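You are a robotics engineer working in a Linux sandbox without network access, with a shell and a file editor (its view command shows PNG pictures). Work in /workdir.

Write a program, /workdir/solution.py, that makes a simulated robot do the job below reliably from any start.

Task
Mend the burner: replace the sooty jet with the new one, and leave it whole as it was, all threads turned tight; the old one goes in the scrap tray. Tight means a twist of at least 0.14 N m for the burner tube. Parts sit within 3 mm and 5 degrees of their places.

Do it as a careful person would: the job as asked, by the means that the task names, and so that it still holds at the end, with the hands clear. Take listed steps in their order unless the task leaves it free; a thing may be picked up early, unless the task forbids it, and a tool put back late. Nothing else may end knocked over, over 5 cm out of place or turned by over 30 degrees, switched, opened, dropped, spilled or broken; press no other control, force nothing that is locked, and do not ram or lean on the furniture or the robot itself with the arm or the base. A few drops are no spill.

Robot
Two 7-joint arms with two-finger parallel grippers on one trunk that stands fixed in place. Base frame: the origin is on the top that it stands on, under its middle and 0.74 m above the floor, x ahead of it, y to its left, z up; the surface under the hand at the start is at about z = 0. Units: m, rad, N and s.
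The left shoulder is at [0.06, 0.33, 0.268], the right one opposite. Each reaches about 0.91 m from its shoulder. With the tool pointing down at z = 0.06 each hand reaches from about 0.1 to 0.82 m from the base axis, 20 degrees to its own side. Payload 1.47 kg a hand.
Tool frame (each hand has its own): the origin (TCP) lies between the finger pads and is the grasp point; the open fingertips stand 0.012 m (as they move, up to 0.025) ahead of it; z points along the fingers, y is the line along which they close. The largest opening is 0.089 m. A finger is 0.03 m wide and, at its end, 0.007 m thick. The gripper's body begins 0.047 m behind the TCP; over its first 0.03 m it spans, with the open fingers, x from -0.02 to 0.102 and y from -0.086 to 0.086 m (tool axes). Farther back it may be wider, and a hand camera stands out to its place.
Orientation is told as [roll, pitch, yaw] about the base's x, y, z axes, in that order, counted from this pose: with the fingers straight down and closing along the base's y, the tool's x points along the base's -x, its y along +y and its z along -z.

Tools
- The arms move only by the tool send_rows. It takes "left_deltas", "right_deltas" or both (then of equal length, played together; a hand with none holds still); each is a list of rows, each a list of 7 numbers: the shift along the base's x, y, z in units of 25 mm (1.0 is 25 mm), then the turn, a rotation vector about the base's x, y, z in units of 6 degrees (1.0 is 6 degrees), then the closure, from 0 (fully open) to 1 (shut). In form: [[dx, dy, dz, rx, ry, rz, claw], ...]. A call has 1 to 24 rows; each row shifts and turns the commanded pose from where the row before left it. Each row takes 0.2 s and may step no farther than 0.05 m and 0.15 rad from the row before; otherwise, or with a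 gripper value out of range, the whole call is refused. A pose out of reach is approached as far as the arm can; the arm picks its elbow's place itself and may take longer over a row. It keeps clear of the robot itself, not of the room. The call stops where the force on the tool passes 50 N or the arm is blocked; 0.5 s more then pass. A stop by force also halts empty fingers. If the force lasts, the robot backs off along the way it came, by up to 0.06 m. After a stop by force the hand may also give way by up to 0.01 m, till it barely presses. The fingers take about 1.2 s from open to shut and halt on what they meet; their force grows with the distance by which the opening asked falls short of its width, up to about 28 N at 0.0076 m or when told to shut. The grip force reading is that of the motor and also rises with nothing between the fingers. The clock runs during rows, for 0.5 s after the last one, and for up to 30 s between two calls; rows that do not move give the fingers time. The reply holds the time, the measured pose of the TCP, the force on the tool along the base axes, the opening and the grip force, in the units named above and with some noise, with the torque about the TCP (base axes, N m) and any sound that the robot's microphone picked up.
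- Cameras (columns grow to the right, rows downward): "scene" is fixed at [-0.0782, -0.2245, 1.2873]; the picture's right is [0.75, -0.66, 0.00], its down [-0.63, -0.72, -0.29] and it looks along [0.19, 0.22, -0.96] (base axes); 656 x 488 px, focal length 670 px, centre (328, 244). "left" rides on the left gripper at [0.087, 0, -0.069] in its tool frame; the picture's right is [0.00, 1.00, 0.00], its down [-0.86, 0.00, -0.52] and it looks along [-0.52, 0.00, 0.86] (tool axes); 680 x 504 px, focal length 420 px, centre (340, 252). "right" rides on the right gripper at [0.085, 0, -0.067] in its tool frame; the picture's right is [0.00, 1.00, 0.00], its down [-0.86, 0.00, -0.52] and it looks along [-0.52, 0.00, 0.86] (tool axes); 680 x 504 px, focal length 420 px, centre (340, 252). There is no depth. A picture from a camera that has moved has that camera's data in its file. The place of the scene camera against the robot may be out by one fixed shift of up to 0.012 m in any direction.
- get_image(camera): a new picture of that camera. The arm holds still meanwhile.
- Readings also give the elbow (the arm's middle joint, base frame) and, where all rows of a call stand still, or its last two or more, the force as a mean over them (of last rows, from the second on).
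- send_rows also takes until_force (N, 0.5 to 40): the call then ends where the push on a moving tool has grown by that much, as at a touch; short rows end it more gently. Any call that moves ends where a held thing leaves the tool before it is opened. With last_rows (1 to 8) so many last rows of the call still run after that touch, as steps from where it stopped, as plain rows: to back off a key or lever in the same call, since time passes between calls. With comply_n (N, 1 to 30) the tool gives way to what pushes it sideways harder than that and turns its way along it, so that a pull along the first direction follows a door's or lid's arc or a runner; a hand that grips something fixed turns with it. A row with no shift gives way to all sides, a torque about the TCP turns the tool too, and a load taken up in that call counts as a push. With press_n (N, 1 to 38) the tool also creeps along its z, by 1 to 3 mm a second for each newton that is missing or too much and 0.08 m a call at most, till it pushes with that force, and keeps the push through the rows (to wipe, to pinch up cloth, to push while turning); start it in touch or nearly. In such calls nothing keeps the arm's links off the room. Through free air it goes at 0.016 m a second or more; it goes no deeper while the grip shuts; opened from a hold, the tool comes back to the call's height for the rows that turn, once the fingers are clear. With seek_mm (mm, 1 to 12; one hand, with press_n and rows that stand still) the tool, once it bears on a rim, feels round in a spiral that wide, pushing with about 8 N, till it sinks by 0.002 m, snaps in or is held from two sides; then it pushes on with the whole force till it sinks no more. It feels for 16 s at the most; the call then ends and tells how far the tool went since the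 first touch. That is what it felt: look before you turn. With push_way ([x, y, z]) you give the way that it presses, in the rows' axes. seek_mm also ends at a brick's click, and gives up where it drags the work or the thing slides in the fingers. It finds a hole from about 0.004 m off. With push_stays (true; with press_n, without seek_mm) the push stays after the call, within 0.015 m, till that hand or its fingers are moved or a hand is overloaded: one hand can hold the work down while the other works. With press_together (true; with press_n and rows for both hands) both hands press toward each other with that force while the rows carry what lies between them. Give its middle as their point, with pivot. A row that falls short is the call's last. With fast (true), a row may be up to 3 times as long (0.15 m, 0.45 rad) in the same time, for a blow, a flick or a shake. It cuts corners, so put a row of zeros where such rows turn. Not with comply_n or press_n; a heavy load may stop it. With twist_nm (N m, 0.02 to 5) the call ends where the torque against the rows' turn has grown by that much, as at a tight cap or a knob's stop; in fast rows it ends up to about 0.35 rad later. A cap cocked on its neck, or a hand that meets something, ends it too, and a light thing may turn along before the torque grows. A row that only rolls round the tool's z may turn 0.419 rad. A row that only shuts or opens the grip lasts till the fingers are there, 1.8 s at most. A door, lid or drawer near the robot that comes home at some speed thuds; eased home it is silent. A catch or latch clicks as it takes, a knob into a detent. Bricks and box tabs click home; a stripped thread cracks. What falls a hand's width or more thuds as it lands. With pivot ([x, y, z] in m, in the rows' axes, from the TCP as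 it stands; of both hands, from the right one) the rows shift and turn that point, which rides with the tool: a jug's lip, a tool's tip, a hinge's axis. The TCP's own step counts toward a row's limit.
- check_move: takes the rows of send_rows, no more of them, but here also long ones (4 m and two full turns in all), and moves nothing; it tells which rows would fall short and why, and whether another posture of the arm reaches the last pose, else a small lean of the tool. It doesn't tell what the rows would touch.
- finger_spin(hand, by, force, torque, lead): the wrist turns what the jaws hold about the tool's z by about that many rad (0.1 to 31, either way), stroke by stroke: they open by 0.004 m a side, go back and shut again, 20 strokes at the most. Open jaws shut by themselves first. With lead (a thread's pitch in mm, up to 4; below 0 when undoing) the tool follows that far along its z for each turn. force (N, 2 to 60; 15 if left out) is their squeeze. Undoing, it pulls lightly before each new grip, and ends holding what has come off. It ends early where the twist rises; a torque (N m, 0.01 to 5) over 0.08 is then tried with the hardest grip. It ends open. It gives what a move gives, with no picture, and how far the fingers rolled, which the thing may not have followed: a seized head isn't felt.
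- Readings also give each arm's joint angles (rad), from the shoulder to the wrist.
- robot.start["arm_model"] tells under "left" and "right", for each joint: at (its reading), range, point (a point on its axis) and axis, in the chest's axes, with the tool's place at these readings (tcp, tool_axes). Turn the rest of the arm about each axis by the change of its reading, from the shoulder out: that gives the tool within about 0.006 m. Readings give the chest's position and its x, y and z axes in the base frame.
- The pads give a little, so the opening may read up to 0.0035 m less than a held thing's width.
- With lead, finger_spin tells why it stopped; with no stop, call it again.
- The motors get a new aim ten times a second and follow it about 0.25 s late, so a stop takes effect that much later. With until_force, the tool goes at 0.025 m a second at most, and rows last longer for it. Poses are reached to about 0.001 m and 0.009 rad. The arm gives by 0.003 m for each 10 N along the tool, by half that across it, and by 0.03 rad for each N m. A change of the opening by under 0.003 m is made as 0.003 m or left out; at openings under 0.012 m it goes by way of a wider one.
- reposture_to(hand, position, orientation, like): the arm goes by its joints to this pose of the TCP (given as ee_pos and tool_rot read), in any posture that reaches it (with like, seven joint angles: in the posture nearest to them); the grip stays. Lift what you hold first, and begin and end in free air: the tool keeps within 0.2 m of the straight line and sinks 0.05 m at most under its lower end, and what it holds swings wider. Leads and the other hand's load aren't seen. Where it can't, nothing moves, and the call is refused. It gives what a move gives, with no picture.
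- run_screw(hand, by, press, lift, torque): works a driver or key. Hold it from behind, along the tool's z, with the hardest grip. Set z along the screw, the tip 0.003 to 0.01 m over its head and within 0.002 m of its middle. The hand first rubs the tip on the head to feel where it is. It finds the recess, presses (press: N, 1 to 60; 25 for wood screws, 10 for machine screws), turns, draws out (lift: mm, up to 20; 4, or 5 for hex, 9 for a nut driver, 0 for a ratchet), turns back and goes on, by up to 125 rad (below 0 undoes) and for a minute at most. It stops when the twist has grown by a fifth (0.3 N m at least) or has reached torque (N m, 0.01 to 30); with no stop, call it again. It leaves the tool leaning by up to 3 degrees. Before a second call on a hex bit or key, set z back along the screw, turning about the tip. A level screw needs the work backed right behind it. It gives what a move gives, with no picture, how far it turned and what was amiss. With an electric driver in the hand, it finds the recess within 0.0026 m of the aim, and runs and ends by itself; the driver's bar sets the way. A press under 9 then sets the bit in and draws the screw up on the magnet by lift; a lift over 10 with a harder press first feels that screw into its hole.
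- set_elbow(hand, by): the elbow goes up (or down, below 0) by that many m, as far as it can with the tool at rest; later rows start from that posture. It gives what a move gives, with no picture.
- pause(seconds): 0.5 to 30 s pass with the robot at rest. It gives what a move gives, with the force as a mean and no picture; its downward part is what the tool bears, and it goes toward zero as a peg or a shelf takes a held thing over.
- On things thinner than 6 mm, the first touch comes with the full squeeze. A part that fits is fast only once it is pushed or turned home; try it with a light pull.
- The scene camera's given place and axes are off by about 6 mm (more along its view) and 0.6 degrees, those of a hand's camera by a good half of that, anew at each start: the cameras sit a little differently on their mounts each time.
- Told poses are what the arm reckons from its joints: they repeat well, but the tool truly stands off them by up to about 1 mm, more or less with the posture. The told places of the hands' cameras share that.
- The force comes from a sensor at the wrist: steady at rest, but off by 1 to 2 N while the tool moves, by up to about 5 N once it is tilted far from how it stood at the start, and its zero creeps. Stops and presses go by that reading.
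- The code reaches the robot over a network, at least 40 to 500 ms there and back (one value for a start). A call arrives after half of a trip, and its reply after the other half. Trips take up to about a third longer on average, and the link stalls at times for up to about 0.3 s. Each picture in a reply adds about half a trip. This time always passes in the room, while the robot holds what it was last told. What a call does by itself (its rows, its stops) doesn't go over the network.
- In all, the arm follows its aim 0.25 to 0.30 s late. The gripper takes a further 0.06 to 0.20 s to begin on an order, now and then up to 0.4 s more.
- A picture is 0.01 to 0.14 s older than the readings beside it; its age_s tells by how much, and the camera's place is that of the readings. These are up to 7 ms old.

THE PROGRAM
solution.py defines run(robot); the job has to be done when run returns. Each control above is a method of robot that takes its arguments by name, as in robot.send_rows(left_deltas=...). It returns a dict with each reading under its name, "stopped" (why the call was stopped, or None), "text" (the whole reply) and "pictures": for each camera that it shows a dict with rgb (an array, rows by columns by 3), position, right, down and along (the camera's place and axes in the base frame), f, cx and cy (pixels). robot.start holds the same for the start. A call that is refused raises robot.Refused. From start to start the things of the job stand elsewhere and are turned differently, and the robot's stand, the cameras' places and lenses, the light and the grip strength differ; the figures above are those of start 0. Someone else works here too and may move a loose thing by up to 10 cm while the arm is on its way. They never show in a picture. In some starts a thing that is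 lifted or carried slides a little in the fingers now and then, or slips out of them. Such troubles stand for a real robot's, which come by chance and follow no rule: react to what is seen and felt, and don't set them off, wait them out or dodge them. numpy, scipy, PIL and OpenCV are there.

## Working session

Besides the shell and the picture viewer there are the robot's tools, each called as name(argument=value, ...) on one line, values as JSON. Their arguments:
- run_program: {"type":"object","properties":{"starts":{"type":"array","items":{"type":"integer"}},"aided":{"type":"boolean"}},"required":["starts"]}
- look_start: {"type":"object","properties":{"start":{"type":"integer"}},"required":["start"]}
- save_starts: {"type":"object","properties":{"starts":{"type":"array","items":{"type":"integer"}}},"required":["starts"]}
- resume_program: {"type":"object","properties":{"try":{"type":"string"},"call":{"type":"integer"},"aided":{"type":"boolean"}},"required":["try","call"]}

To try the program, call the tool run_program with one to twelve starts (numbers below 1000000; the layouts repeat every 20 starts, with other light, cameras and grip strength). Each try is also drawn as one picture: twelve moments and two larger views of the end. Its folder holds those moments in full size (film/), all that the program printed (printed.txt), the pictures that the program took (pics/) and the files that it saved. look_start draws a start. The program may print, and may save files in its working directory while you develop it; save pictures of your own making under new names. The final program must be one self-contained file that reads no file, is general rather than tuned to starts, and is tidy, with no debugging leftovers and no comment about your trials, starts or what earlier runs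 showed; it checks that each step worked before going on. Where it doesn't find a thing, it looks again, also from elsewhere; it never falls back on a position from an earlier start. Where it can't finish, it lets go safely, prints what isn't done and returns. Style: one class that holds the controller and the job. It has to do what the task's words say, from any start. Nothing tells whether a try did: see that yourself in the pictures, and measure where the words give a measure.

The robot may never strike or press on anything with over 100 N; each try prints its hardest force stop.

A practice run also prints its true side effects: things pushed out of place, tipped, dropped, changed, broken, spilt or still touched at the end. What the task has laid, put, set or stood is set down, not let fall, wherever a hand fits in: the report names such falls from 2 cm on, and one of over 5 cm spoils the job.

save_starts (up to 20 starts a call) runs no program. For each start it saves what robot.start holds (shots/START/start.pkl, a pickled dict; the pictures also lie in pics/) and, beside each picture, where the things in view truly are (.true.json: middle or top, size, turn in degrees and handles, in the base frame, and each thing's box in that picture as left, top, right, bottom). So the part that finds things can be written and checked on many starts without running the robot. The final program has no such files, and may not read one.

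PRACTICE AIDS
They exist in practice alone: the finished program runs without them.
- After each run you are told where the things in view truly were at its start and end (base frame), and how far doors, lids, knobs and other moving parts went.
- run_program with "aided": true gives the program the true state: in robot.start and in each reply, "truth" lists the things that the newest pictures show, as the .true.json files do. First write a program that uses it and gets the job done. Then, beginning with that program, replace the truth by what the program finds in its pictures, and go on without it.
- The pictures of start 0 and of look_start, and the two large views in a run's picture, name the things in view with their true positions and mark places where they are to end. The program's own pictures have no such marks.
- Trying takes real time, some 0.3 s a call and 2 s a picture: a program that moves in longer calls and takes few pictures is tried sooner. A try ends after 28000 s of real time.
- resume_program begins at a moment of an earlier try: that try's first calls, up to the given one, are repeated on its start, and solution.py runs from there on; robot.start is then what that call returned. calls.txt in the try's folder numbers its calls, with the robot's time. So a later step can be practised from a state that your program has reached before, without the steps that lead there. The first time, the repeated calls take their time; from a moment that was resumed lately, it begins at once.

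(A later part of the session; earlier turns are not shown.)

```bash
cd /workdir; cat src/b_vis.py
```

```text
# ---------------------------------------------------------------------------------------------
# Pictures

def make_view(picture, mount, tool):
    """A camera picture, the place and axes of the tool that carried the camera, and the picture's edges."""
    view = {"told place": np.array(picture["position"], float),
            "told axes": np.array([picture["right"], picture["down"], picture["along"]], float),
            "f": picture["f"], "centre": np.array([picture["cx"], picture["cy"]], float), "tool": tool}
    correct_view(view, mount)
    return with_edges(view, picture["rgb"])


def with_edges(view, rgb):
    rgb = cv2.GaussianBlur(np.asarray(rgb, np.float32), (0, 0), 1.0)
    light = cv2.blur(rgb.mean(2), (41, 41))[..., None] + 15
    slope = [cv2.Sobel(rgb, cv2.CV_32F, dx, 1 - dx, scale=1 / 8) / light for dx in (1, 0)]
    return {**view, "rgb": rgb, "slope": slope, "open": np.ones(rgb.shape[:2], np.uint8)}


def blocked(view, pieces):
    """The view without the pixels that these convex pieces cover."""
    mask = view["open"].copy()
    for piece in pieces:
        if ((piece - view["place"]) @ view["axes"][2]).min() > 0.01:
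            cv2.fillConvexPoly(mask, cv2.convexHull(project(view, piece).astype(np.int32)), 0)
    return {**view, "open": mask}


def correct_view(view, mount):
    """Apply the camera's mounting error: a shift (mm) and a turn (mrad) in its own axes."""
    view["place"] = view["told place"] + mount[:3] @ view["told axes"] / 1000
    view["axes"] = Rotation.from_rotvec(mount[3:] / 1000).as_matrix().T @ view["told axes"]


def project(view, points):
    local = (points - view["place"]) @ view["axes"].T
    return view["centre"] + view["f"] * local[..., :2] / np.maximum(local[..., 2:], 0.01)


def lookup(image, pixels):
    """Values of an image at a 2-d array of pixels; zero outside it."""
    return cv2.remap(image, pixels.astype(np.float32), None, cv2.INTER_LINEAR)


def outline(view, pieces, spacing=4.0):
    """Stations along the visible outlines of the pieces, and their normals in the picture.

    A station is given by two of the pieces' corners and the share of the first; see station_points.
    """
    firsts = np.cumsum([0] + [len(piece) for piece in pieces])
    stations, normals, nearer = [], [], []
    for index in np.argsort([np.linalg.norm(piece.mean(0) - view["place"]) for piece in pieces]):
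        pixels = project(view, pieces[index])
        hull = cv2.convexHull(pixels.astype(np.float32), returnPoints=False)[:, 0]
        following = np.roll(hull, -1)
        sides = pixels[following] - pixels[hull]
        lengths = np.linalg.norm(sides, axis=1) + 1e-9
        outward = sides[:, ::-1] * [1, -1] / lengths[:, None]
        ends = np.cumsum(lengths)
        run = np.linspace(0, ends[-1], int(np.clip(ends[-1] / spacing, 16, 150)), endpoint=False)
        side = np.searchsorted(ends, run, side="right")
        share = (ends[side] - run) / lengths[side]
        at = pixels[following[side]] - share[:, None] * sides[side]
        seen = lookup(view["open"], at[None])[0] > 0
        for other_normals, other_offsets in nearer:
            seen &= (at @ other_normals.T - other_offsets).max(1) > 1.0
        nearer.append((outward, (outward * pixels[hull]).sum(1)))
        stations.append(np.column_stack([hull[side] + firsts[index], following[side] + firsts[index], share])[seen])
        normals.append(outward[side][seen])
    return np.vstack(stations), np.vstack(normals)


def station_points(stations, pieces):
    corners, share = np.vstack(pieces), stations[:, 2:]
    return corners[stations[:, 0].astype(int)] * share + corners[stations[:, 1].astype(int)] * (1 - share)


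def edge_strength(view, pixels, normals):
    """How strongly the picture changes across, rather than along, the outline (points x trials)."""
    gx, gy = (lookup(slope, pixels) for slope in view["slope"])
    nx, ny = normals[:, None, :1], normals[:, None, 1:]
    across, along = gx * nx + gy * ny, gy * nx - gx * ny
    return np.sqrt((across ** 2).mean(2)) - 0.8 * np.sqrt((along ** 2).mean(2))


def nearest_edges(view, points, normals, reach):
    """For each outline point the offset (px) to the likeliest edge along its normal, and a weight."""
    steps = np.arange(-reach - 1, reach + 1.5, 1.0)
    pixels = project(view, points)[:, None] + steps[:, None] * normals[:, None]
    strength = edge_strength(view, pixels, normals)
    before, here, after = strength[:, :-2], strength[:, 1:-1], strength[:, 2:]
    merit = np.where((here >= before) & (here > after), np.clip((here - 0.008) / 0.03, 0, 1), 0)
    rows = np.arange(len(points))
    best = (merit * np.abs(here) ** 0.25 * np.exp(-(steps[1:-1] / reach) ** 2)).argmax(1)
    bend = (before - 2 * here + after)[rows, best]
    fine = np.clip(0.5 * (before - after)[rows, best] / np.minimum(bend, -1e-6), -0.5, 0.5)
    return steps[1:-1][best] + fine, merit[rows, best]


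def fit(views, model, start, scales, reaches=(6, 4, 3, 2)):
    """Adjust the values that model(values) turns into pieces until their outlines lie on edges.

    scales: how far each value may plausibly be off. Returns the values and the share of the
    outline that found an edge.
    """
    start, scales = np.array(start, float), np.array(scales, float)
    spread = np.diag(scales)[scales > 0]
    steps, quality = np.zeros(len(spread)), 0.0
    for reach in reaches:
        pieces = model(start + steps @ spread)
        targets, matched = [], []
        for view in views:
            stations, normals = outline(view, pieces)
            if len(stations) >= 8:
                points = station_points(stations, pieces)
                offsets, weights = nearest_edges(view, points, normals, reach)
                goals = (project(view, points) * normals).sum(1) + offsets
                targets.append((view, stations, normals, goals, weights))
                matched.append(weights * np.exp(-(offsets / 1.5) ** 2))
        if not targets:
            return start, 0.0
        quality = np.concatenate(matched).sum() / (sum(map(len, matched)) + 8)

        def misfit(trial):
            moved = model(start + trial @ spread)
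            gaps = np.concatenate([weights * ((project(view, station_points(stations, moved)) * normals).sum(1) - goals)
                                   for view, stations, normals, goals, weights in targets])
            return np.concatenate([gaps / np.sqrt(np.hypot(1, 3 * gaps / reach)), trial])

        steps = least_squares(misfit, steps, max_nfev=5).x
    return start + steps @ spread, quality


def level_shifts(span, step):
    line = np.arange(-span, span + step / 2, step)
    return np.array([[x, y, 0] for x in line for y in line])


def best_shift(views, pieces, shifts):
    """The shift at which the outline of the pieces meets most edges, and their share."""
    total, count = np.zeros(len(shifts)), 10.0
    for view in views:
        stations, normals = outline(view, pieces, spacing=6.0)
        if len(stations):
            points = station_points(stations, pieces)
            strength = edge_strength(view, project(view, points[:, None] + shifts), normals)
            total += np.clip(strength / 0.03, 0, 1).sum(0)
            count += len(points)
    return shifts[total.argmax()], total.max() / count
```

```bash
cd /workdir; cat src/c_room.py
```

```text
# ---------------------------------------------------------------------------------------------
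# The table and what stands on it

CELL = 0.005
ROOM_CORNER = np.array([-0.10, -0.45, 0.0])
ROOM_CELLS = np.stack(np.meshgrid(np.arange(170), np.arange(200), [0], indexing="ij"), -1)[:, :, 0]
GROUND = ROOM_CORNER + CELL * ROOM_CELLS
LEVELS = 60

# Hue, its spread, and least saturation of the parts that have a colour.
COLOURS = {"burner": (3, 14, 0.35), "tray": (127, 25, 0.2), "new jet": (42, 10, 0.3), "tube": (42, 10, 0.3)}


def table_colour(views):
    return np.median(np.vstack([view["rgb"][::8, ::8][view["open"][::8, ::8] > 0] for view in views]), axis=0)


def colour_mask(view, grey, name):
    hue, spread, least = COLOURS[name]
    hsv = cv2.cvtColor((view["rgb"] / grey).astype(np.float32), cv2.COLOR_RGB2HSV)
    return (np.clip(2 - 2 * np.abs(wrap(hsv[..., 0] - hue)) / spread, 0, 1)
            * np.clip((hsv[..., 1] - least) / 0.15, 0, 1) * (hsv[..., 2] > 0.25) * view["open"])


def bare_table(view, grey):
    """The pixels that show the bare table: a wide, smooth region of its colour."""
    rough = np.sqrt(sum(cv2.GaussianBlur(slope, (0, 0), 1.0).mean(2) ** 2 for slope in view["slope"]))
    hsv = cv2.cvtColor((view["rgb"] / grey).astype(np.float32), cv2.COLOR_RGB2HSV)
    smooth = (rough < 0.013) & (cv2.blur(hsv[..., 1], (5, 5)) < 0.2) & (view["open"] > 0)
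    labels, _ = ndimage.label(ndimage.binary_erosion(smooth, iterations=3))
    table = np.zeros(smooth.shape, bool)
    for label in np.flatnonzero(np.bincount(labels.ravel()) > 0.08 * smooth.size):
        if label and 0.6 < np.median(hsv[..., 2][labels == label]) < 1.3:
            table |= labels == label
    return ndimage.binary_dilation(table, iterations=5).astype(np.uint8)


def carve_heights(views, grey):
    """For each cell of the table the height up to which no picture has shown it to be empty."""
    tables = [bare_table(view, grey) for view in views]
    heights = np.full(GROUND.shape[:2], LEVELS * CELL)
    for level in CELL * np.arange(LEVELS)[::-1]:
        empty = sum(lookup(table, project(view, GROUND + level * UP)) for view, table in zip(views, tables))
        heights[empty > 0] = level
    return heights


def footprints(parts):
    """The cells of the table that the parts cover, with their shadows."""
    cells = np.zeros(GROUND.shape[:2], np.uint8)
    for name, pose in parts.items():
        corners = (np.vstack(placed(name, pose)) - ROOM_CORNER)[:, [1, 0]] / CELL
        cv2.fillConvexPoly(cells, cv2.convexHull(np.round(corners).astype(np.int32)), 1)
    return ndimage.binary_dilation(cells, np.ones((3, 3)), iterations=2)


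def robot_stand():
    """The cells of the table that the robot's pole and the feet of its arms take."""
    feet = [((0.0, 0.0), 0.06), ((0.04, 0.0), 0.04)] + [(shoulder, 0.075) for shoulder in SHOULDERS.values()]
    return np.any([np.linalg.norm(GROUND[..., :2] - middle, axis=2) < radius for middle, radius in feet], axis=0)


def peaks(score, count, least):
    """Places of the highest local maxima of a map over the table."""
    tops = np.argwhere((score == ndimage.maximum_filter(score, 7)) & (score > least))
    return [GROUND[i, j] for i, j in sorted(tops, key=lambda top: -score[tuple(top)])[:count]]


def blob_map(views, masks, height, radius):
    """How well the pictures agree that a masked blob of this radius is at each place and height."""
    total, seen = 0.0, 0.0
    for view, mask in zip(views, masks):
        pixels = project(view, GROUND + height * UP)
        size = radius * view["f"] / (view["place"][2] - height)
        small = cv2.resize(mask.astype(np.float32), None, fx=0.5, fy=0.5, interpolation=cv2.INTER_AREA)
        blob = cv2.GaussianBlur(small, (0, 0), size / 3) - cv2.GaussianBlur(small, (0, 0), size)
        visible = lookup(view["open"], pixels)
        total, seen = total + np.sqrt(np.maximum(lookup(blob, pixels / 2), 0)) * visible, seen + visible
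    return total / (seen + 0.5)
```

```bash
cd /workdir; cat src/d_find.py
```

```text
# ---------------------------------------------------------------------------------------------
# Recognising the parts

# Shield and tube have air holes near the foot: the radius of that band and where it begins and ends (mm).
AIR_HOLES = {"shield": (27.4, -42, -16), "tube": (12.2, -21, -6)}
FINGERTIPS_IN_CAMERA = np.array([0.0, 0.02, 0.107])


def burner_pieces(place, top):
    """The pieces of the burner that the outermost part on it leaves to be seen."""
    return placed("burner", standing("burner", place))[:{"shield": 2, "tube": 3}.get(top, 4)]


def whole_burner(place):
    return burner_pieces(place, "shield") + placed("shield", seated("shield", place))


def match_burner(views, guess, top, span):
    """The burner's pose within the span round the guess, and how well it fits."""
    if top:
        cover = [np.vstack([piece, piece + 0.006 * UP]) for piece in placed(top, seated(top, guess))]
        views = [blocked(view, cover) for view in views]
    shift, _ = best_shift(views, burner_pieces(guess, top), level_shifts(span, max(0.001, span / 16)))
    return fit(views, lambda values: burner_pieces(values, top), guess + [*shift, 0, 0], [0.003, 0.003, 0, 0, 0])


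def mount_from_fingertips(views):
    """The camera's mounting error as far as the wide open fingertips tell it."""
    median = np.median([view["rgb"] for view in views], axis=0).mean(2, keepdims=True).repeat(3, 2)
    view = with_edges(views[0], np.clip(median, 0.4 * np.median(median), 0.8 * np.median(median)))
    place, axes = view["tool"]
    tips = [box(-0.0147, 0.0147, side * 0.0446, side * 0.0523, -0.0046, 0.0104) @ axes.T + place for side in (1, -1)]
    correct_view(view, np.zeros(6))
    shifts = box(-0.012, 0.012, -0.012, 0.012, -0.018, 0.018, spacing=0.0012) @ view["axes"]
    shift = -1000 * view["axes"] @ best_shift([view], tips, shifts)[0]

    def model(mount):
        correct_view(view, mount)
        return tips

    return fit([view], model, [*shift, 0, 0, 0], [2, 2, 2, 0, 0, 6], (8, 6, 4, 3, 2))[0]


def calibrate(views, place, mount):
    """Fit the whole burner's place, and the camera's turn about the fingertips, to views from all round."""
    views = [dict(view) for view in views if len(outline(view, whole_burner(place))[0]) > 60]

    def turned_mount(values):
        turn = np.array([*values[2:], 0])
        return mount + [*np.cross(FINGERTIPS_IN_CAMERA, turn), *turn]

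    def model(values):
        for view in views:
            correct_view(view, turned_mount(values))
        return whole_burner(values)

    shift, _ = best_shift(views, model([*place[:2], 0, 0]), level_shifts(0.024, 0.0015))
    values, quality = fit(views, model, [*(place[:2] + shift[:2]), 0, 0], [0.003, 0.003, 5, 5], (8, 6, 4, 3, 2, 2))
    return standing("burner", values), turned_mount(values), quality


def rest_poses(name, place, floor=0.0):
    """The ways in which a part may have come to rest at a place."""
    if name == "burner":
        return [standing(name, place)]
    if name == "tray":
        return [standing(name, place, heading) for heading in range(0, 90, 10)]
    height = floor + (0.006 if "jet" in name else RADIUS[name])
    return [np.array([place[0], place[1], height, heading, 0.0]) for heading in range(0, 360, 15)] + [
        raised(standing(name, place), floor)]


def askew_poses(name, burner):
    """The ways in which a part may have come to rest on the burner without being in its seat."""
    seat = seated(name, burner)
    if name == "shield":
        return [raised(seat, 0.005)] + [seat + [*(0.00045 * lean * toward(side) + 0.004 * UP), side, -lean]
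                                        for side in range(0, 360, 30) for lean in (6, 12)]
    if name == "tube":
        return []
    return [np.array([*(seat[:2] + 0.018 * toward(side)[:2]), 0.069, side + turn, 0.0])
            for side in range(0, 360, 20) for turn in (60, 90, 120, -60, -90, -120)]


def match(views, name, guesses, span):
    """The best fitting pose within the span round the guesses, and how well it fits."""
    shifts, rough = level_shifts(span, max(0.001, span / 16)), []
    for guess in guesses:
        shift, share = best_shift(views, placed(name, guess), shifts)
        rough.append((share, guess + [*shift, 0, 0]))
    fits = []
    for _, pose in sorted(rough, key=lambda entry: -entry[0])[:4]:
        turns = name == "tray" or lies(pose)
        fits.append(fit(views, lambda values: placed(name, values), pose, [0.003, 0.003, 0, 8 * turns, 0], (4, 3, 2, 2)))
    return max(fits, key=lambda entry: entry[1], default=(None, 0.0))


def brightness(view, points):
    """Relative brightness of the picture at a 2-d array of points, and where they are in view."""
    pixels = project(view, points)
    return np.log(lookup(view["rgb"], pixels).mean(2) + 10), lookup(view["open"], pixels) > 0


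def vane_bearing(views, shield):
    """The direction of one of the three vanes in the top of a standing shield."""
    angles = np.arange(0, 360, 1.5)
    top = shield[:3] + UP * HALF_LENGTH["shield"]
    spokes = np.array([[top + radius * toward(angle) for radius in np.linspace(0.012, 0.024, 7)] for angle in angles])
    across = np.array([0.0022 * toward(angle + 90) for angle in angles])[:, None]
    ridge = np.zeros(len(angles))
    for view in views:
        (left, _), (middle, seen), (right, _) = (brightness(view, spokes + side * across) for side in (-1, 0, 1))
        ridge += (np.clip(middle - np.maximum(left, right), -0.1, 0.4) * seen).mean(1)
    return angles[ndimage.gaussian_filter1d(ridge.reshape(3, -1).sum(0), 1, mode="wrap").argmax()]


def flipped(pose):
    return pose + [0, 0, 0, 180, 0] if lies(pose) else pose * [1, 1, 1, 1, -1]


def brass_share(views, grey, pose):
    """The share of a jet's place in the pictures that has the colour of brass."""
    brass, area = 0.0, 1.0
    for view in views:
        shape = np.zeros_like(view["open"])
        for piece in placed("new jet", pose):
            cv2.fillConvexPoly(shape, cv2.convexHull(np.round(project(view, piece) * 16).astype(np.int32)), 1, shift=4)
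        brass, area = brass + (colour_mask(view, grey, "new jet") * shape).sum(), area + (view["open"] * shape).sum()
    return brass / area


def foot_evidence(views, grey, name, pose):
    """How well the pictures agree with the pose as to which end of the part is its foot."""
    if name == "new jet":
        return brass_share(views, grey, pose)
    total = 0.0
    for view in views:
        if name in AIR_HOLES:
            radius, low, high = AIR_HOLES[name]
            axes = part_axes(pose)
            band = turned(*[(radius, z) for z in np.linspace(low, high, 12)], sides=90).reshape(12, 90, 3)
            points = band @ axes.T + pose[:3]
            sight = view["place"] - points
            facing = (sight * (band * [1, 1, 0] @ axes.T)).sum(2) > 0.3 * radius / 1000 * np.linalg.norm(sight, axis=2)
            light, seen = brightness(view, points)
            total += (np.abs(light - np.median(light, axis=0)) * facing * seen.all(0)).sum()
    return total
```

```bash
cd /workdir; sed -n 1,470p src/e_job.py
```

```text
# ---------------------------------------------------------------------------------------------
# The robot and its job

# Poses from which the right hand's camera looks over the table, above everything on it.
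SURVEY = [(0.30, -0.22, 0.33, -30, 20), (0.30, 0.02, 0.33, -20, 20), (0.26, 0.25, 0.33, -40, 20),
          (0.18, 0.17, 0.33, -110, 20), (0.22, -0.06, 0.33, -110, 20), (0.52, -0.12, 0.33, 180, 15),
          (0.47, 0.15, 0.33, -160, 20)]
PARKED = {"left": (0.25, 0.58, 0.33, -127, 0), "right": (0.33, -0.36, 0.33, 180, 0)}
YAWS = range(0, 360, 30)
LEAST_QUALITY = {"burner": 0.45, "tray": 0.38, "shield": 0.33, "tube": 0.36, "old jet": 0.36, "new jet": 0.36}
TRAY_FLOOR = 0.003
TIGHT_TORQUE = 0.25
TRIES = 12


class Setback(Exception):
    """A step went wrong and may be tried again, once the parts named have been found anew."""

    def __init__(self, what, *parts):
        super().__init__(what)
        self.parts = parts


class BurnerRepair:
    """The right hand does the work and carries the camera; the left one holds the burner down."""

    def __init__(self, robot):
        self.robot, self.state = robot, robot.start
        self.aim, self.aim_axes = {}, {}
        self.opening = dict.fromkeys(SHOULDERS, FULL_OPENING)
        for hand in SHOULDERS:
            self.sync(hand)
        self.mount, self.grey = np.zeros(6), None
        self.heights = self.room = None
        self.parts = {}
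        self.fitted = ["old jet", "tube", "shield"]
        self.held = self.holder = self.grip = None
        self.vanes = None
        self.kept_free = np.zeros((0, 3))

    # -- Moving ---------------------------------------------------------------------------------

    def sync(self, hand):
        """Take the measured pose of the hand as its commanded one."""
        self.aim[hand], self.aim_axes[hand] = self.measured(hand)

    def measured(self, hand):
        place = np.array(self.state[f"{hand}_ee_pos"])
        axes = Rotation.from_euler("xyz", self.state[f"{hand}_tool_rot"]).as_matrix() @ POINTING_DOWN
        roll = np.degrees(self.state[f"{hand}_joint angles"][6]) * (1 if hand == "left" else -1)
        about = neutral_yaw(hand, place) + roll
        yaw = about + wrap(bearing(axes[:, 1]) - 90 - about)
        return np.array([*place, yaw, np.degrees(np.arctan2(axes[2, 0], -axes[2, 2]))]), axes

    def row(self, hand, shift=(0, 0, 0), turn=(0, 0, 0)):
        return [*(np.array(shift) / 0.025).tolist(), *(np.array(turn) / 6).tolist(),
                float(1 - self.opening[hand] / FULL_OPENING)]

    def rows_along(self, hand, path):
        rows, place, axes = [], self.aim[hand][:3], self.aim_axes[hand]
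        for pose in path:
            turn = Rotation.from_matrix(hand_axes(pose) @ axes.T).as_rotvec(degrees=True)
            rows.append(self.row(hand, pose[:3] - place, turn))
            place, axes = pose[:3], hand_axes(pose)
        return rows

    def send(self, hand, rows, **options):
        """Play the rows and tell whether they all ran. Losing the held part is a setback."""
        self.state = self.robot.send_rows(**{f"{hand}_deltas": rows}, **options)
        if self.held and not self.grips(self.holder, self.held):
            self.sync(hand)
            lost, self.held = self.held, None
            self.parts[lost] = carried(self.aim[self.holder], self.grip)
            if lost in self.fitted:
                self.fitted.remove(lost)
            raise Setback(f"the {lost} slipped out of the fingers", lost)
        return not self.state["stopped"]

    def grips(self, hand, name):
        least, most = HANDLING[name]["widths"]
        return least < self.state[f"{hand}_opening"] < most and "left the tool" not in self.state["text"]

    def follow(self, hand, goals, step=0.04, **options):
        """Go straight from goal to goal, and tell whether the hand has arrived."""
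        brisk = not options and not self.held and self.aim[hand][2] > 0.2 and min(goal[2] for goal in goals) > 0.2
        path = interpolate([self.aim[hand], *goals], step, 15 if brisk else 7.5)
        for first in range(0, len(path), 24):
            part = path[first:first + 24]
            ran = self.send(hand, self.rows_along(hand, part), **({"fast": True} if brisk else options))
            self.aim[hand], self.aim_axes[hand] = part[-1], hand_axes(part[-1])
            gap = self.measured(hand)[0] - part[-1]
            if not ran or np.linalg.norm(gap[:3]) > 0.012 or np.abs(gap[3:]).max() > 6:
                self.sync(hand)
                return False
        return True

    def move(self, hand, *goals, step=0.04):
        """Go through free air from goal to goal, and make up for what the hand is off at the last."""
        if not self.follow(hand, goals, step):
            raise Setback(f"the {hand} hand did not get where it was sent")
        if np.linalg.norm((self.measured(hand)[0] - goals[-1])[:3]) > 0.0009:
            self.sync(hand)
            if goals[-1][2] < 0.22:
                self.follow(hand, goals[-1:])

    def feel(self, hand, goal, force=3.0, step=0.004):
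        """Go gently toward the goal until something is touched; returns the distance left."""
        self.follow(hand, [goal], step, until_force=force)
        return np.linalg.norm((goal - self.aim[hand])[:3])

    def roll(self, angle, rate=22.0, **options):
        """Turn the right hand about its own axis, anticlockwise as seen from above."""
        count = int(np.ceil(abs(angle) / rate))
        turn = -self.aim_axes["right"][:, 2] * angle / count
        ran = self.send("right", [self.row("right", turn=turn)] * count, **options)
        self.sync("right")
        return ran

    def press(self, force, seconds=1.0, **options):
        """Press straight down with the right hand, giving way sideways."""
        options = options or {"comply_n": 2}
        self.send("right", [self.row("right")] * round(seconds / 0.2), press_n=force, push_way=[0, 0, -1], **options)
        self.sync("right")

    def set_opening(self, hand, opening):
        self.opening[hand] = opening
        self.send(hand, [self.row(hand)])

    def release(self, hand, opening):
        self.held = None
        self.set_opening(hand, opening)
        self.sync(hand)

    # -- Keeping clear --------------------------------------------------------------------------

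    def gap(self, points, ignore=()):
        """How near the points come to anything that stands on the table."""
        cells = np.clip(np.round((points - ROOM_CORNER) / CELL).astype(int), 0, np.array(self.room.shape) - 1)
        return min([self.room[tuple(cells.T)].min()] + [distance_to_part(points, name, pose)
                   for name, pose in self.everything().items() if name not in ignore and name != self.held])

    def everything(self):
        return {**self.parts, **{name: seated(name, self.parts["burner"]) for name in self.fitted}}

    def clearance(self, path, opening, ignore=(), loaded=False):
        """How near a hand, and what it holds, comes to the table's things along the path."""
        shape = hand_points(opening)
        points = np.array([shape @ hand_axes(pose).T + pose[:3] for pose in path])
        over_table = points[:, shape[:, 2] < -0.02, 2].min()
        points = [points.reshape(-1, 3)]
        if loaded:
            points += [np.vstack(placed(self.held, carried(pose, self.grip))) for pose in path]
        return min(over_table, self.gap(np.vstack(points), ignore))

    def route(self, hand, goal):
        """The lowest way up, across and down to the goal that is clear of everything."""
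        start, loaded = self.aim[hand], self.holder == hand and self.held is not None
        opening = HANDLING[self.held]["opening"] if loaded else max(self.opening[hand], 0.028)
        for height in np.arange(max(start[2], goal[2]), 0.40, 0.01):
            corners = [raised(start, height - start[2]), raised(goal, height - goal[2])]
            across = [corners[0], *interpolate(corners, 0.012, 8)]
            if height > 0.03 and (self.room is None or self.clearance(across, opening, loaded=loaded) > 0.014):
                break
        else:
            corners = [raised(start, 0.40 - start[2]), raised(goal, 0.40 - goal[2])]
        return [*corners, goal]

    def travel(self, hand, goal):
        self.move(hand, *self.route(hand, unwound(hand, goal)))

    def in_reach(self, hand, corners):
        path = interpolate([self.aim[hand], *corners], 0.12, 40)[:24]
        return "every row is in reach" in self.robot.check_move(**{f"{hand}_deltas": self.rows_along(hand, path)})["text"]

    def choose(self, hand, poses, opening, hover=0.0, ignore=(), costs=None, least=0.002):
        """The best of the poses that is clear, also from the hover height down, and in reach."""
        ranked = []
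        for index, pose in enumerate(poses):
            pose = unwound(hand, pose)
            twist = abs(pose[3] - neutral_yaw(hand, pose))
            room = self.clearance([raised(pose, up) for up in (0, 0.02, 0.05, 0.1)], opening, ignore)
            if twist < 168 and room > least:
                effort = abs(pose[3] - self.aim[hand][3]) + 4 * max(twist - 130, 0) + (costs[index] if costs else 0)
                ranked.append((effort + 20000 * max(0.015 - room, 0), index, pose))
        for _, _, pose in sorted(ranked)[:40]:
            if self.in_reach(hand, [*self.route(hand, raised(pose, hover)), pose]):
                return pose
        return None

    def free_spots(self, radius):
        """Bare places near the burner with room for a thing of this radius, clear of the later steps."""
        ground = GROUND[::3, ::3].reshape(-1, 3)
        taken = [GROUND[self.heights > 0], self.kept_free] + [
            np.vstack([*placed(name, pose), pose[:3]]) for name, pose in self.everything().items() if name != self.held]
        room = cKDTree(np.vstack(taken)[:, :2]).query(ground[:, :2])[0] - radius
        ground, room = ground[room > 0.012, :2], room[room > 0.012]
        right, left, pole, burner = (np.linalg.norm(ground - place[:2], axis=1) for place in (
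            SHOULDERS["right"], SHOULDERS["left"], np.zeros(2), self.parts["burner"]))
        cost = burner + 4 * np.maximum([0.03 - room, 0.27 - right, right - 0.6, 0.27 - left, 0.17 - pole], 0).sum(0)
        spots = []
        for spot in ground[np.argsort(cost)]:
            if all(apart(spot, other) > 0.04 for other in spots):
                spots.append(np.append(spot, 0.0))
            if len(spots) == 10:
                break
        return spots

    # -- Looking --------------------------------------------------------------------------------

    def look(self):
        """A picture from the right hand, its fingers masked."""
        pose, axes = self.measured("right")
        view = make_view(self.robot.get_image(camera="right")["pictures"]["right"], self.mount, (pose[:3], axes))
        view["load"] = placed(self.held, carried(pose, self.grip)) if self.held and self.holder == "right" else []
        fingers = finger_pieces(self.state["right_opening"], margin=0.0005 if self.held else 0.002)
        return blocked(view, [piece @ axes.T + pose[:3] for piece in fingers])

    def unhidden(self, views, name, place):
        """The views without what hides the named part: the held one and those nearer the camera."""
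        others = [(other, pose) for other, pose in self.everything().items()
                  if other not in (*self.own(name), self.held, "tray") and apart(pose, place) > RADIUS[other]]
        return [blocked(view, view["load"] + [
            piece for other, pose in others for piece in placed(other, pose)
            if np.linalg.norm(pose[:3] - view["place"]) < np.linalg.norm(place[:3] - view["place"])]) for view in views]

    def look_over_table(self):
        poses = [unwound("right", pose) for pose in SURVEY]
        if abs(poses[-1][3] - self.aim["right"][3]) < abs(poses[0][3] - self.aim["right"][3]):
            poses.reverse()
        views = []
        for pose in poses:
            if not self.held or self.clearance([pose], FULL_OPENING, loaded=True) > 0.01:
                self.travel("right", pose)
                views.append(self.look())
        return views

    def look_at(self, name, place, count=2):
        """Close pictures of a place, from different sides."""
        views, yaws = [], []
        near = 0.15 if "jet" in name else 0.22
        for _ in range(count):
            poses, costs = [], []
            for yaw, tilt, distance in itertools.product(YAWS, (10, 30), (near, near + 0.07, near + 0.15)):
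                pose = aiming(place, distance, yaw, tilt)
                camera = pose[:3] + hand_axes(pose) @ CAMERA
                sight = place[:3] + np.linspace(0.25, 1, 20)[:, None] * (camera - place[:3])
                if (all(abs(wrap(yaw - other)) > 80 for other in yaws) and self.gap(sight, self.own(name)) > 0.004
                        and (not self.held or self.clearance([pose], FULL_OPENING, loaded=True) > 0.015)):
                    poses.append(pose)
                    costs.append(1500 * distance + 3 * tilt)
            pose = self.choose("right", poses, FULL_OPENING, costs=costs, least=0.012)
            if pose is not None:
                self.travel("right", pose)
                views.append(self.look())
                yaws.append(pose[3])
        return views

    def own(self, name):
        return ("burner", *self.fitted) if name == "burner" or name in self.fitted else (name,)

    def confirm(self, name, views, span=0.008):
        """Check that a part still is about where it was, and note its exact pose."""
        name = self.own(name)[0]
        pose = self.parts[name]
        views = self.unhidden(views, name, pose)
        if name == "burner":
            pose, quality = match_burner(views, pose, self.fitted[-1] if self.fitted else None, span)
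        else:
            turns = (-10, 0, 10) if name == "tray" or lies(pose) else (0,)
            pose, quality = match(views, name, [pose + [0, 0, 0, turn, 0] for turn in turns], span)
        self.note("confirm", name, pose, quality, views)
        if quality < LEAST_QUALITY[name]:
            raise Setback(f"the {name} is not where it was", name)
        if name == "shield" and pose[4] == 90:
            pose[3] = vane_bearing(views, pose)
        self.parts[name] = pose

    def check_grip(self, view):
        """See how the held part sits in the fingers now."""
        pose = self.measured("right")[0]
        axes = hand_axes(pose)
        slides = np.array([[x, 0, z] for x in np.arange(-0.010, 0.0101, 0.001) for z in np.arange(-0.003, 0.0161, 0.001)])
        pieces = placed(self.held, carried(pose, self.grip))
        _, unmoved = best_shift([view], pieces, slides[np.linalg.norm(slides, axis=1) < 0.0015] @ axes.T)
        shift, share = best_shift([view], pieces, slides @ axes.T)
        start = self.grip + ([shift @ axes[:, 0], shift @ axes[:, 2], 0] if share > 1.15 * unmoved else 0)
        grip, quality = fit([view], lambda values: placed(self.held, carried(pose, values)), start, [0.0005, 0.0005, 1])
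        self.note("grip", self.held, carried(pose, grip), quality, [view], before=carried(pose, self.grip))
        if quality > 0.25:
            self.grip = grip

    def height_in_seat(self, name, views):
        """How far above its seat in the burner the pictures show a part; infinite if it is not there."""
        pose = seated(name, self.parts["burner"])
        views = self.unhidden(views, "burner", pose)
        shift, _ = best_shift(views, placed(name, pose), np.arange(-0.003, 0.012, 0.0005)[:, None] * UP)
        found, quality = fit(views, lambda values: placed(name, values), pose + [*shift, 0, 0],
                             [0.0005, 0.0005, 0.002, 0, 0], (3, 2))
        self.note("seat", name, found, quality, views)
        return found[2] - pose[2] if quality > LEAST_QUALITY[name] else np.inf

    def find(self, name):
        """Search for a part that is not where it was thought to be."""
        if name in self.fitted:
            self.fitted.remove(name)
            self.parts[name] = seated(name, self.parts["burner"])
        last = self.parts.pop(name, None) if name in SEAT else self.parts[name]
        on_top = len(self.fitted) == PARTS_BENEATH.get(name)
        if on_top and last is not None and apart(last, self.parts["burner"]) < 0.06 and self.find_on_burner(name):
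            return
        for _ in range(3):
            if any(self.recognise(name, rough) for rough in self.likely_poses(name, self.look_over_table())):
                return
        if on_top and self.find_on_burner(name):
            return
        if name not in SEAT:
            self.parts[name] = last
        raise Setback(f"the {name} was not found", name)

    def find_on_burner(self, name):
        """Whether a part has fallen into its seat, or has come to rest on the burner."""
        self.parts[name] = raised(seated(name, self.parts["burner"]), 0.01)
        views = self.look_at(name, self.parts[name])
        del self.parts[name]
        burner, quality = match_burner(views, self.parts["burner"], name, 0.01)
        if quality > LEAST_QUALITY["burner"]:
            self.parts["burner"] = burner
        if self.height_in_seat(name, views) < (0.0025 if name == "shield" else 0.009):
            self.fitted.append(name)
            return True
        pose, quality = match(views, name, askew_poses(name, self.parts["burner"]), 0.005)
        self.note("askew", name, pose, quality, views)
        if quality > LEAST_QUALITY[name] + 0.1:
            self.parts[name] = self.foot_down(views, name, pose) if lies(pose) else pose
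        return name in self.parts

    def recognise(self, name, rough):
        """Whether a close look shows the part near the rough pose; if so, its pose is noted."""
        self.parts[name] = rough
        views = self.unhidden(self.look_at(name, rough), name, rough)
        if name == "burner":
            pose, quality = match_burner(views, rough, self.fitted[-1] if self.fitted else None, 0.01)
        else:
            floor = TRAY_FLOOR if name != "tray" and self.in_tray(rough) else 0.0
            pose, quality = match(views, name, rest_poses(name, rough, floor), 0.008)
        if name == "new jet":
            self.note("brass", name, pose, foot_evidence(views, self.grey, name, pose))
            quality *= brass_share(views, self.grey, pose) > 0.35
        self.note("find", name, pose, quality, views)
        if quality > LEAST_QUALITY[name]:
            self.parts[name] = self.foot_down(views, name, pose) if name in SEAT else pose
        elif name in SEAT:
            del self.parts[name]
        return quality > LEAST_QUALITY[name]

    def foot_down(self, views, name, pose):
        """The pose, turned end for end if the pictures show the foot of the part at its other end."""
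        ends = [match(views, name, [end], 0.003)[0] for end in (pose, flipped(pose))]
        kept, other = (foot_evidence(views, self.grey, name, end) for end in ends)
        self.note("ends", name, ends, [kept, other])
        return ends[1] if other > (kept if lies(pose) else 2 * kept + 1) else ends[0]

    def in_tray(self, pose):
        return "tray" in self.parts and np.abs((pose - self.parts["tray"])[:3] @ part_axes(self.parts["tray"])).max() < 0.038

    def coloured_places(self, name, views, height):
        radius = min(1.5 * RADIUS[name], 0.042)
        score = blob_map(views, [colour_mask(view, self.grey, name) for view in views], height, radius)
        if self.heights is not None:
            score *= self.heights < 0.06
        self.note("peaks", name, [(p, score[tuple(np.round((p - ROOM_CORNER)[:2] / CELL).astype(int))]) for p in peaks(score, 4, 0.1)])
        return peaks(score, 3, max(0.15, 0.7 * score.max()))

    def likely_poses(self, name, views):
        """Rough poses at which the part may be, the best first."""
        if name == "new jet":
            return [rest_poses(name, place)[0] for place in self.coloured_places(name, views, 0.006)]
        if name == "burner":
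            found = [match_burner(views, standing(name, place), self.fitted[-1] if self.fitted else None, 0.03)
                     for place in self.coloured_places(name, views, 0.04)]
        else:
            if name == "tray":
                starts = [(place, 0.0, 0.012) for place in self.coloured_places(name, views, 0.01)]
            else:
                starts = [(place, 0.0, HALF_LENGTH[name]) for place in self.new_things(views)]
                starts.append((self.parts["tray"], TRAY_FLOOR, 0.032))
            found = [match(self.unhidden(views, name, place), name, rest_poses(name, place, floor), span)
                     for place, floor, span in starts]
        self.note("likely", name, found)
        return [pose for pose, _ in sorted(found, key=lambda entry: -entry[1])[:3]]

    def new_things(self, views):
        """Places where something unknown stands on what was bare table."""
        new = (carve_heights(views, self.grey) > 0) & ~ndimage.binary_dilation(self.heights > 0)
        new &= ~footprints(self.everything())
        labels, count = ndimage.label(ndimage.binary_dilation(new, iterations=2))
        islands = [GROUND[new & (labels == label)] for label in range(1, count + 1)]
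        return [island.mean(0) for island in sorted(islands, key=len, reverse=True)[:6]]

    # -- Handling -------------------------------------------------------------------------------

    def pick(self, name, ways, hand="right", least=0.002):
        """Grip a part in the best of the ways (see grasp_pose); False if none of them is possible."""
        part, opening = self.everything()[name], HANDLING[name]["opening"]
        hover = HANDLING[name]["depth"] + 0.022
        grasp = self.choose(hand, [grasp_pose(name, part, *way) for way in ways], opening, hover, self.own(name),
                            costs=[5 * index * lies(part) for index in range(len(ways))], least=least)
        if grasp is None:
            return False
        self.opening[hand] = opening
        self.travel(hand, raised(grasp, hover))
        if hand == "right":
            self.confirm(name, [self.look()])
            now = self.everything()[name]
            turn = wrap(now[3] - part[3]) if lies(part) else 0.0
            offset = Rotation.from_euler("z", turn, degrees=True).apply(grasp[:3] - part[:3])
            grasp = np.array([*(now[:3] + offset), grasp[3] + turn, grasp[4]])
            part = now
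        self.close_on(name, part, grasp, hand)
        return True

    def close_on(self, name, part, grasp, hand="right"):
        """Go down round a part and shut the fingers on it."""
        self.move(hand, raised(grasp, HANDLING[name]["depth"] + 0.008))
        left = self.feel(hand, grasp, step=0.005)
        if left > 0.003:
            raise Setback(f"the fingers met something on the way down to the {name}", self.own(name)[0])
        if left > 0:
            self.move(hand, raised(self.aim[hand], 0.001))
        self.set_opening(hand, 0.0)
        if not self.grips(hand, name):
            self.release(hand, HANDLING[name]["opening"])
            raise Setback(f"the fingers missed the {name}", self.own(name)[0])
        self.held, self.holder, self.grip = name, hand, grip_of(self.measured(hand)[0], part)

    def set_down(self, placements):
        """Set the held part down in the best of the (spot, yaw, tilt) ways, and let go of it."""
        name, hand = self.held, self.holder
        opening = HANDLING[name]["opening"]
        poses = [self.resting(*placement) for placement in placements]
        goal = self.choose(hand, poses, opening, 0.025, costs=[8.0 * index for index in range(len(poses))])
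        if goal is None:
            raise Setback(f"there is no room to set the {name} down")
        self.travel(hand, raised(goal, 0.025))
        if self.feel(hand, raised(goal, -0.006), force=2.5, step=0.003) == 0:
            raise Setback(f"the {name} did not meet the table")
        self.parts[name] = carried(self.aim[hand], self.grip)
        self.parts[name] = min(rest_poses(name, self.parts[name]),
                               key=lambda pose: -part_axes(pose)[:, 2] @ part_axes(self.parts[name])[:, 2])
        self.release(hand, opening)
        self.move(hand, raised(self.aim[hand], HANDLING[name]["depth"] + 0.022))
        if hand == "right":
            self.confirm(name, [self.look()], span=0.014)

    def resting(self, spot, yaw, tilt):
        """The hand's pose in which the held part, or else a fingertip, just touches the table at the spot."""
        pose = holding(self.grip, spot, yaw, tilt)
        tips = np.vstack(finger_pieces(2 * RADIUS[self.held])) @ hand_axes(pose).T + pose[:3]
        return raised(pose, -np.vstack([*placed(self.held, carried(pose, self.grip)), tips])[:, 2].min())

    def take_to_stand(self, name):
        """Grip a part such that the hand can hold it upright, first laying it anew if need be."""
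        for _ in range(4):
            heading, pitch = self.parts[name][3:]
            if pitch > 45 and self.pick(name, [(yaw, 0) for yaw in YAWS]):
                return
            if abs(pitch) < 45 and self.pick(name, [(heading, 45), (heading, 55)]):
                return
```

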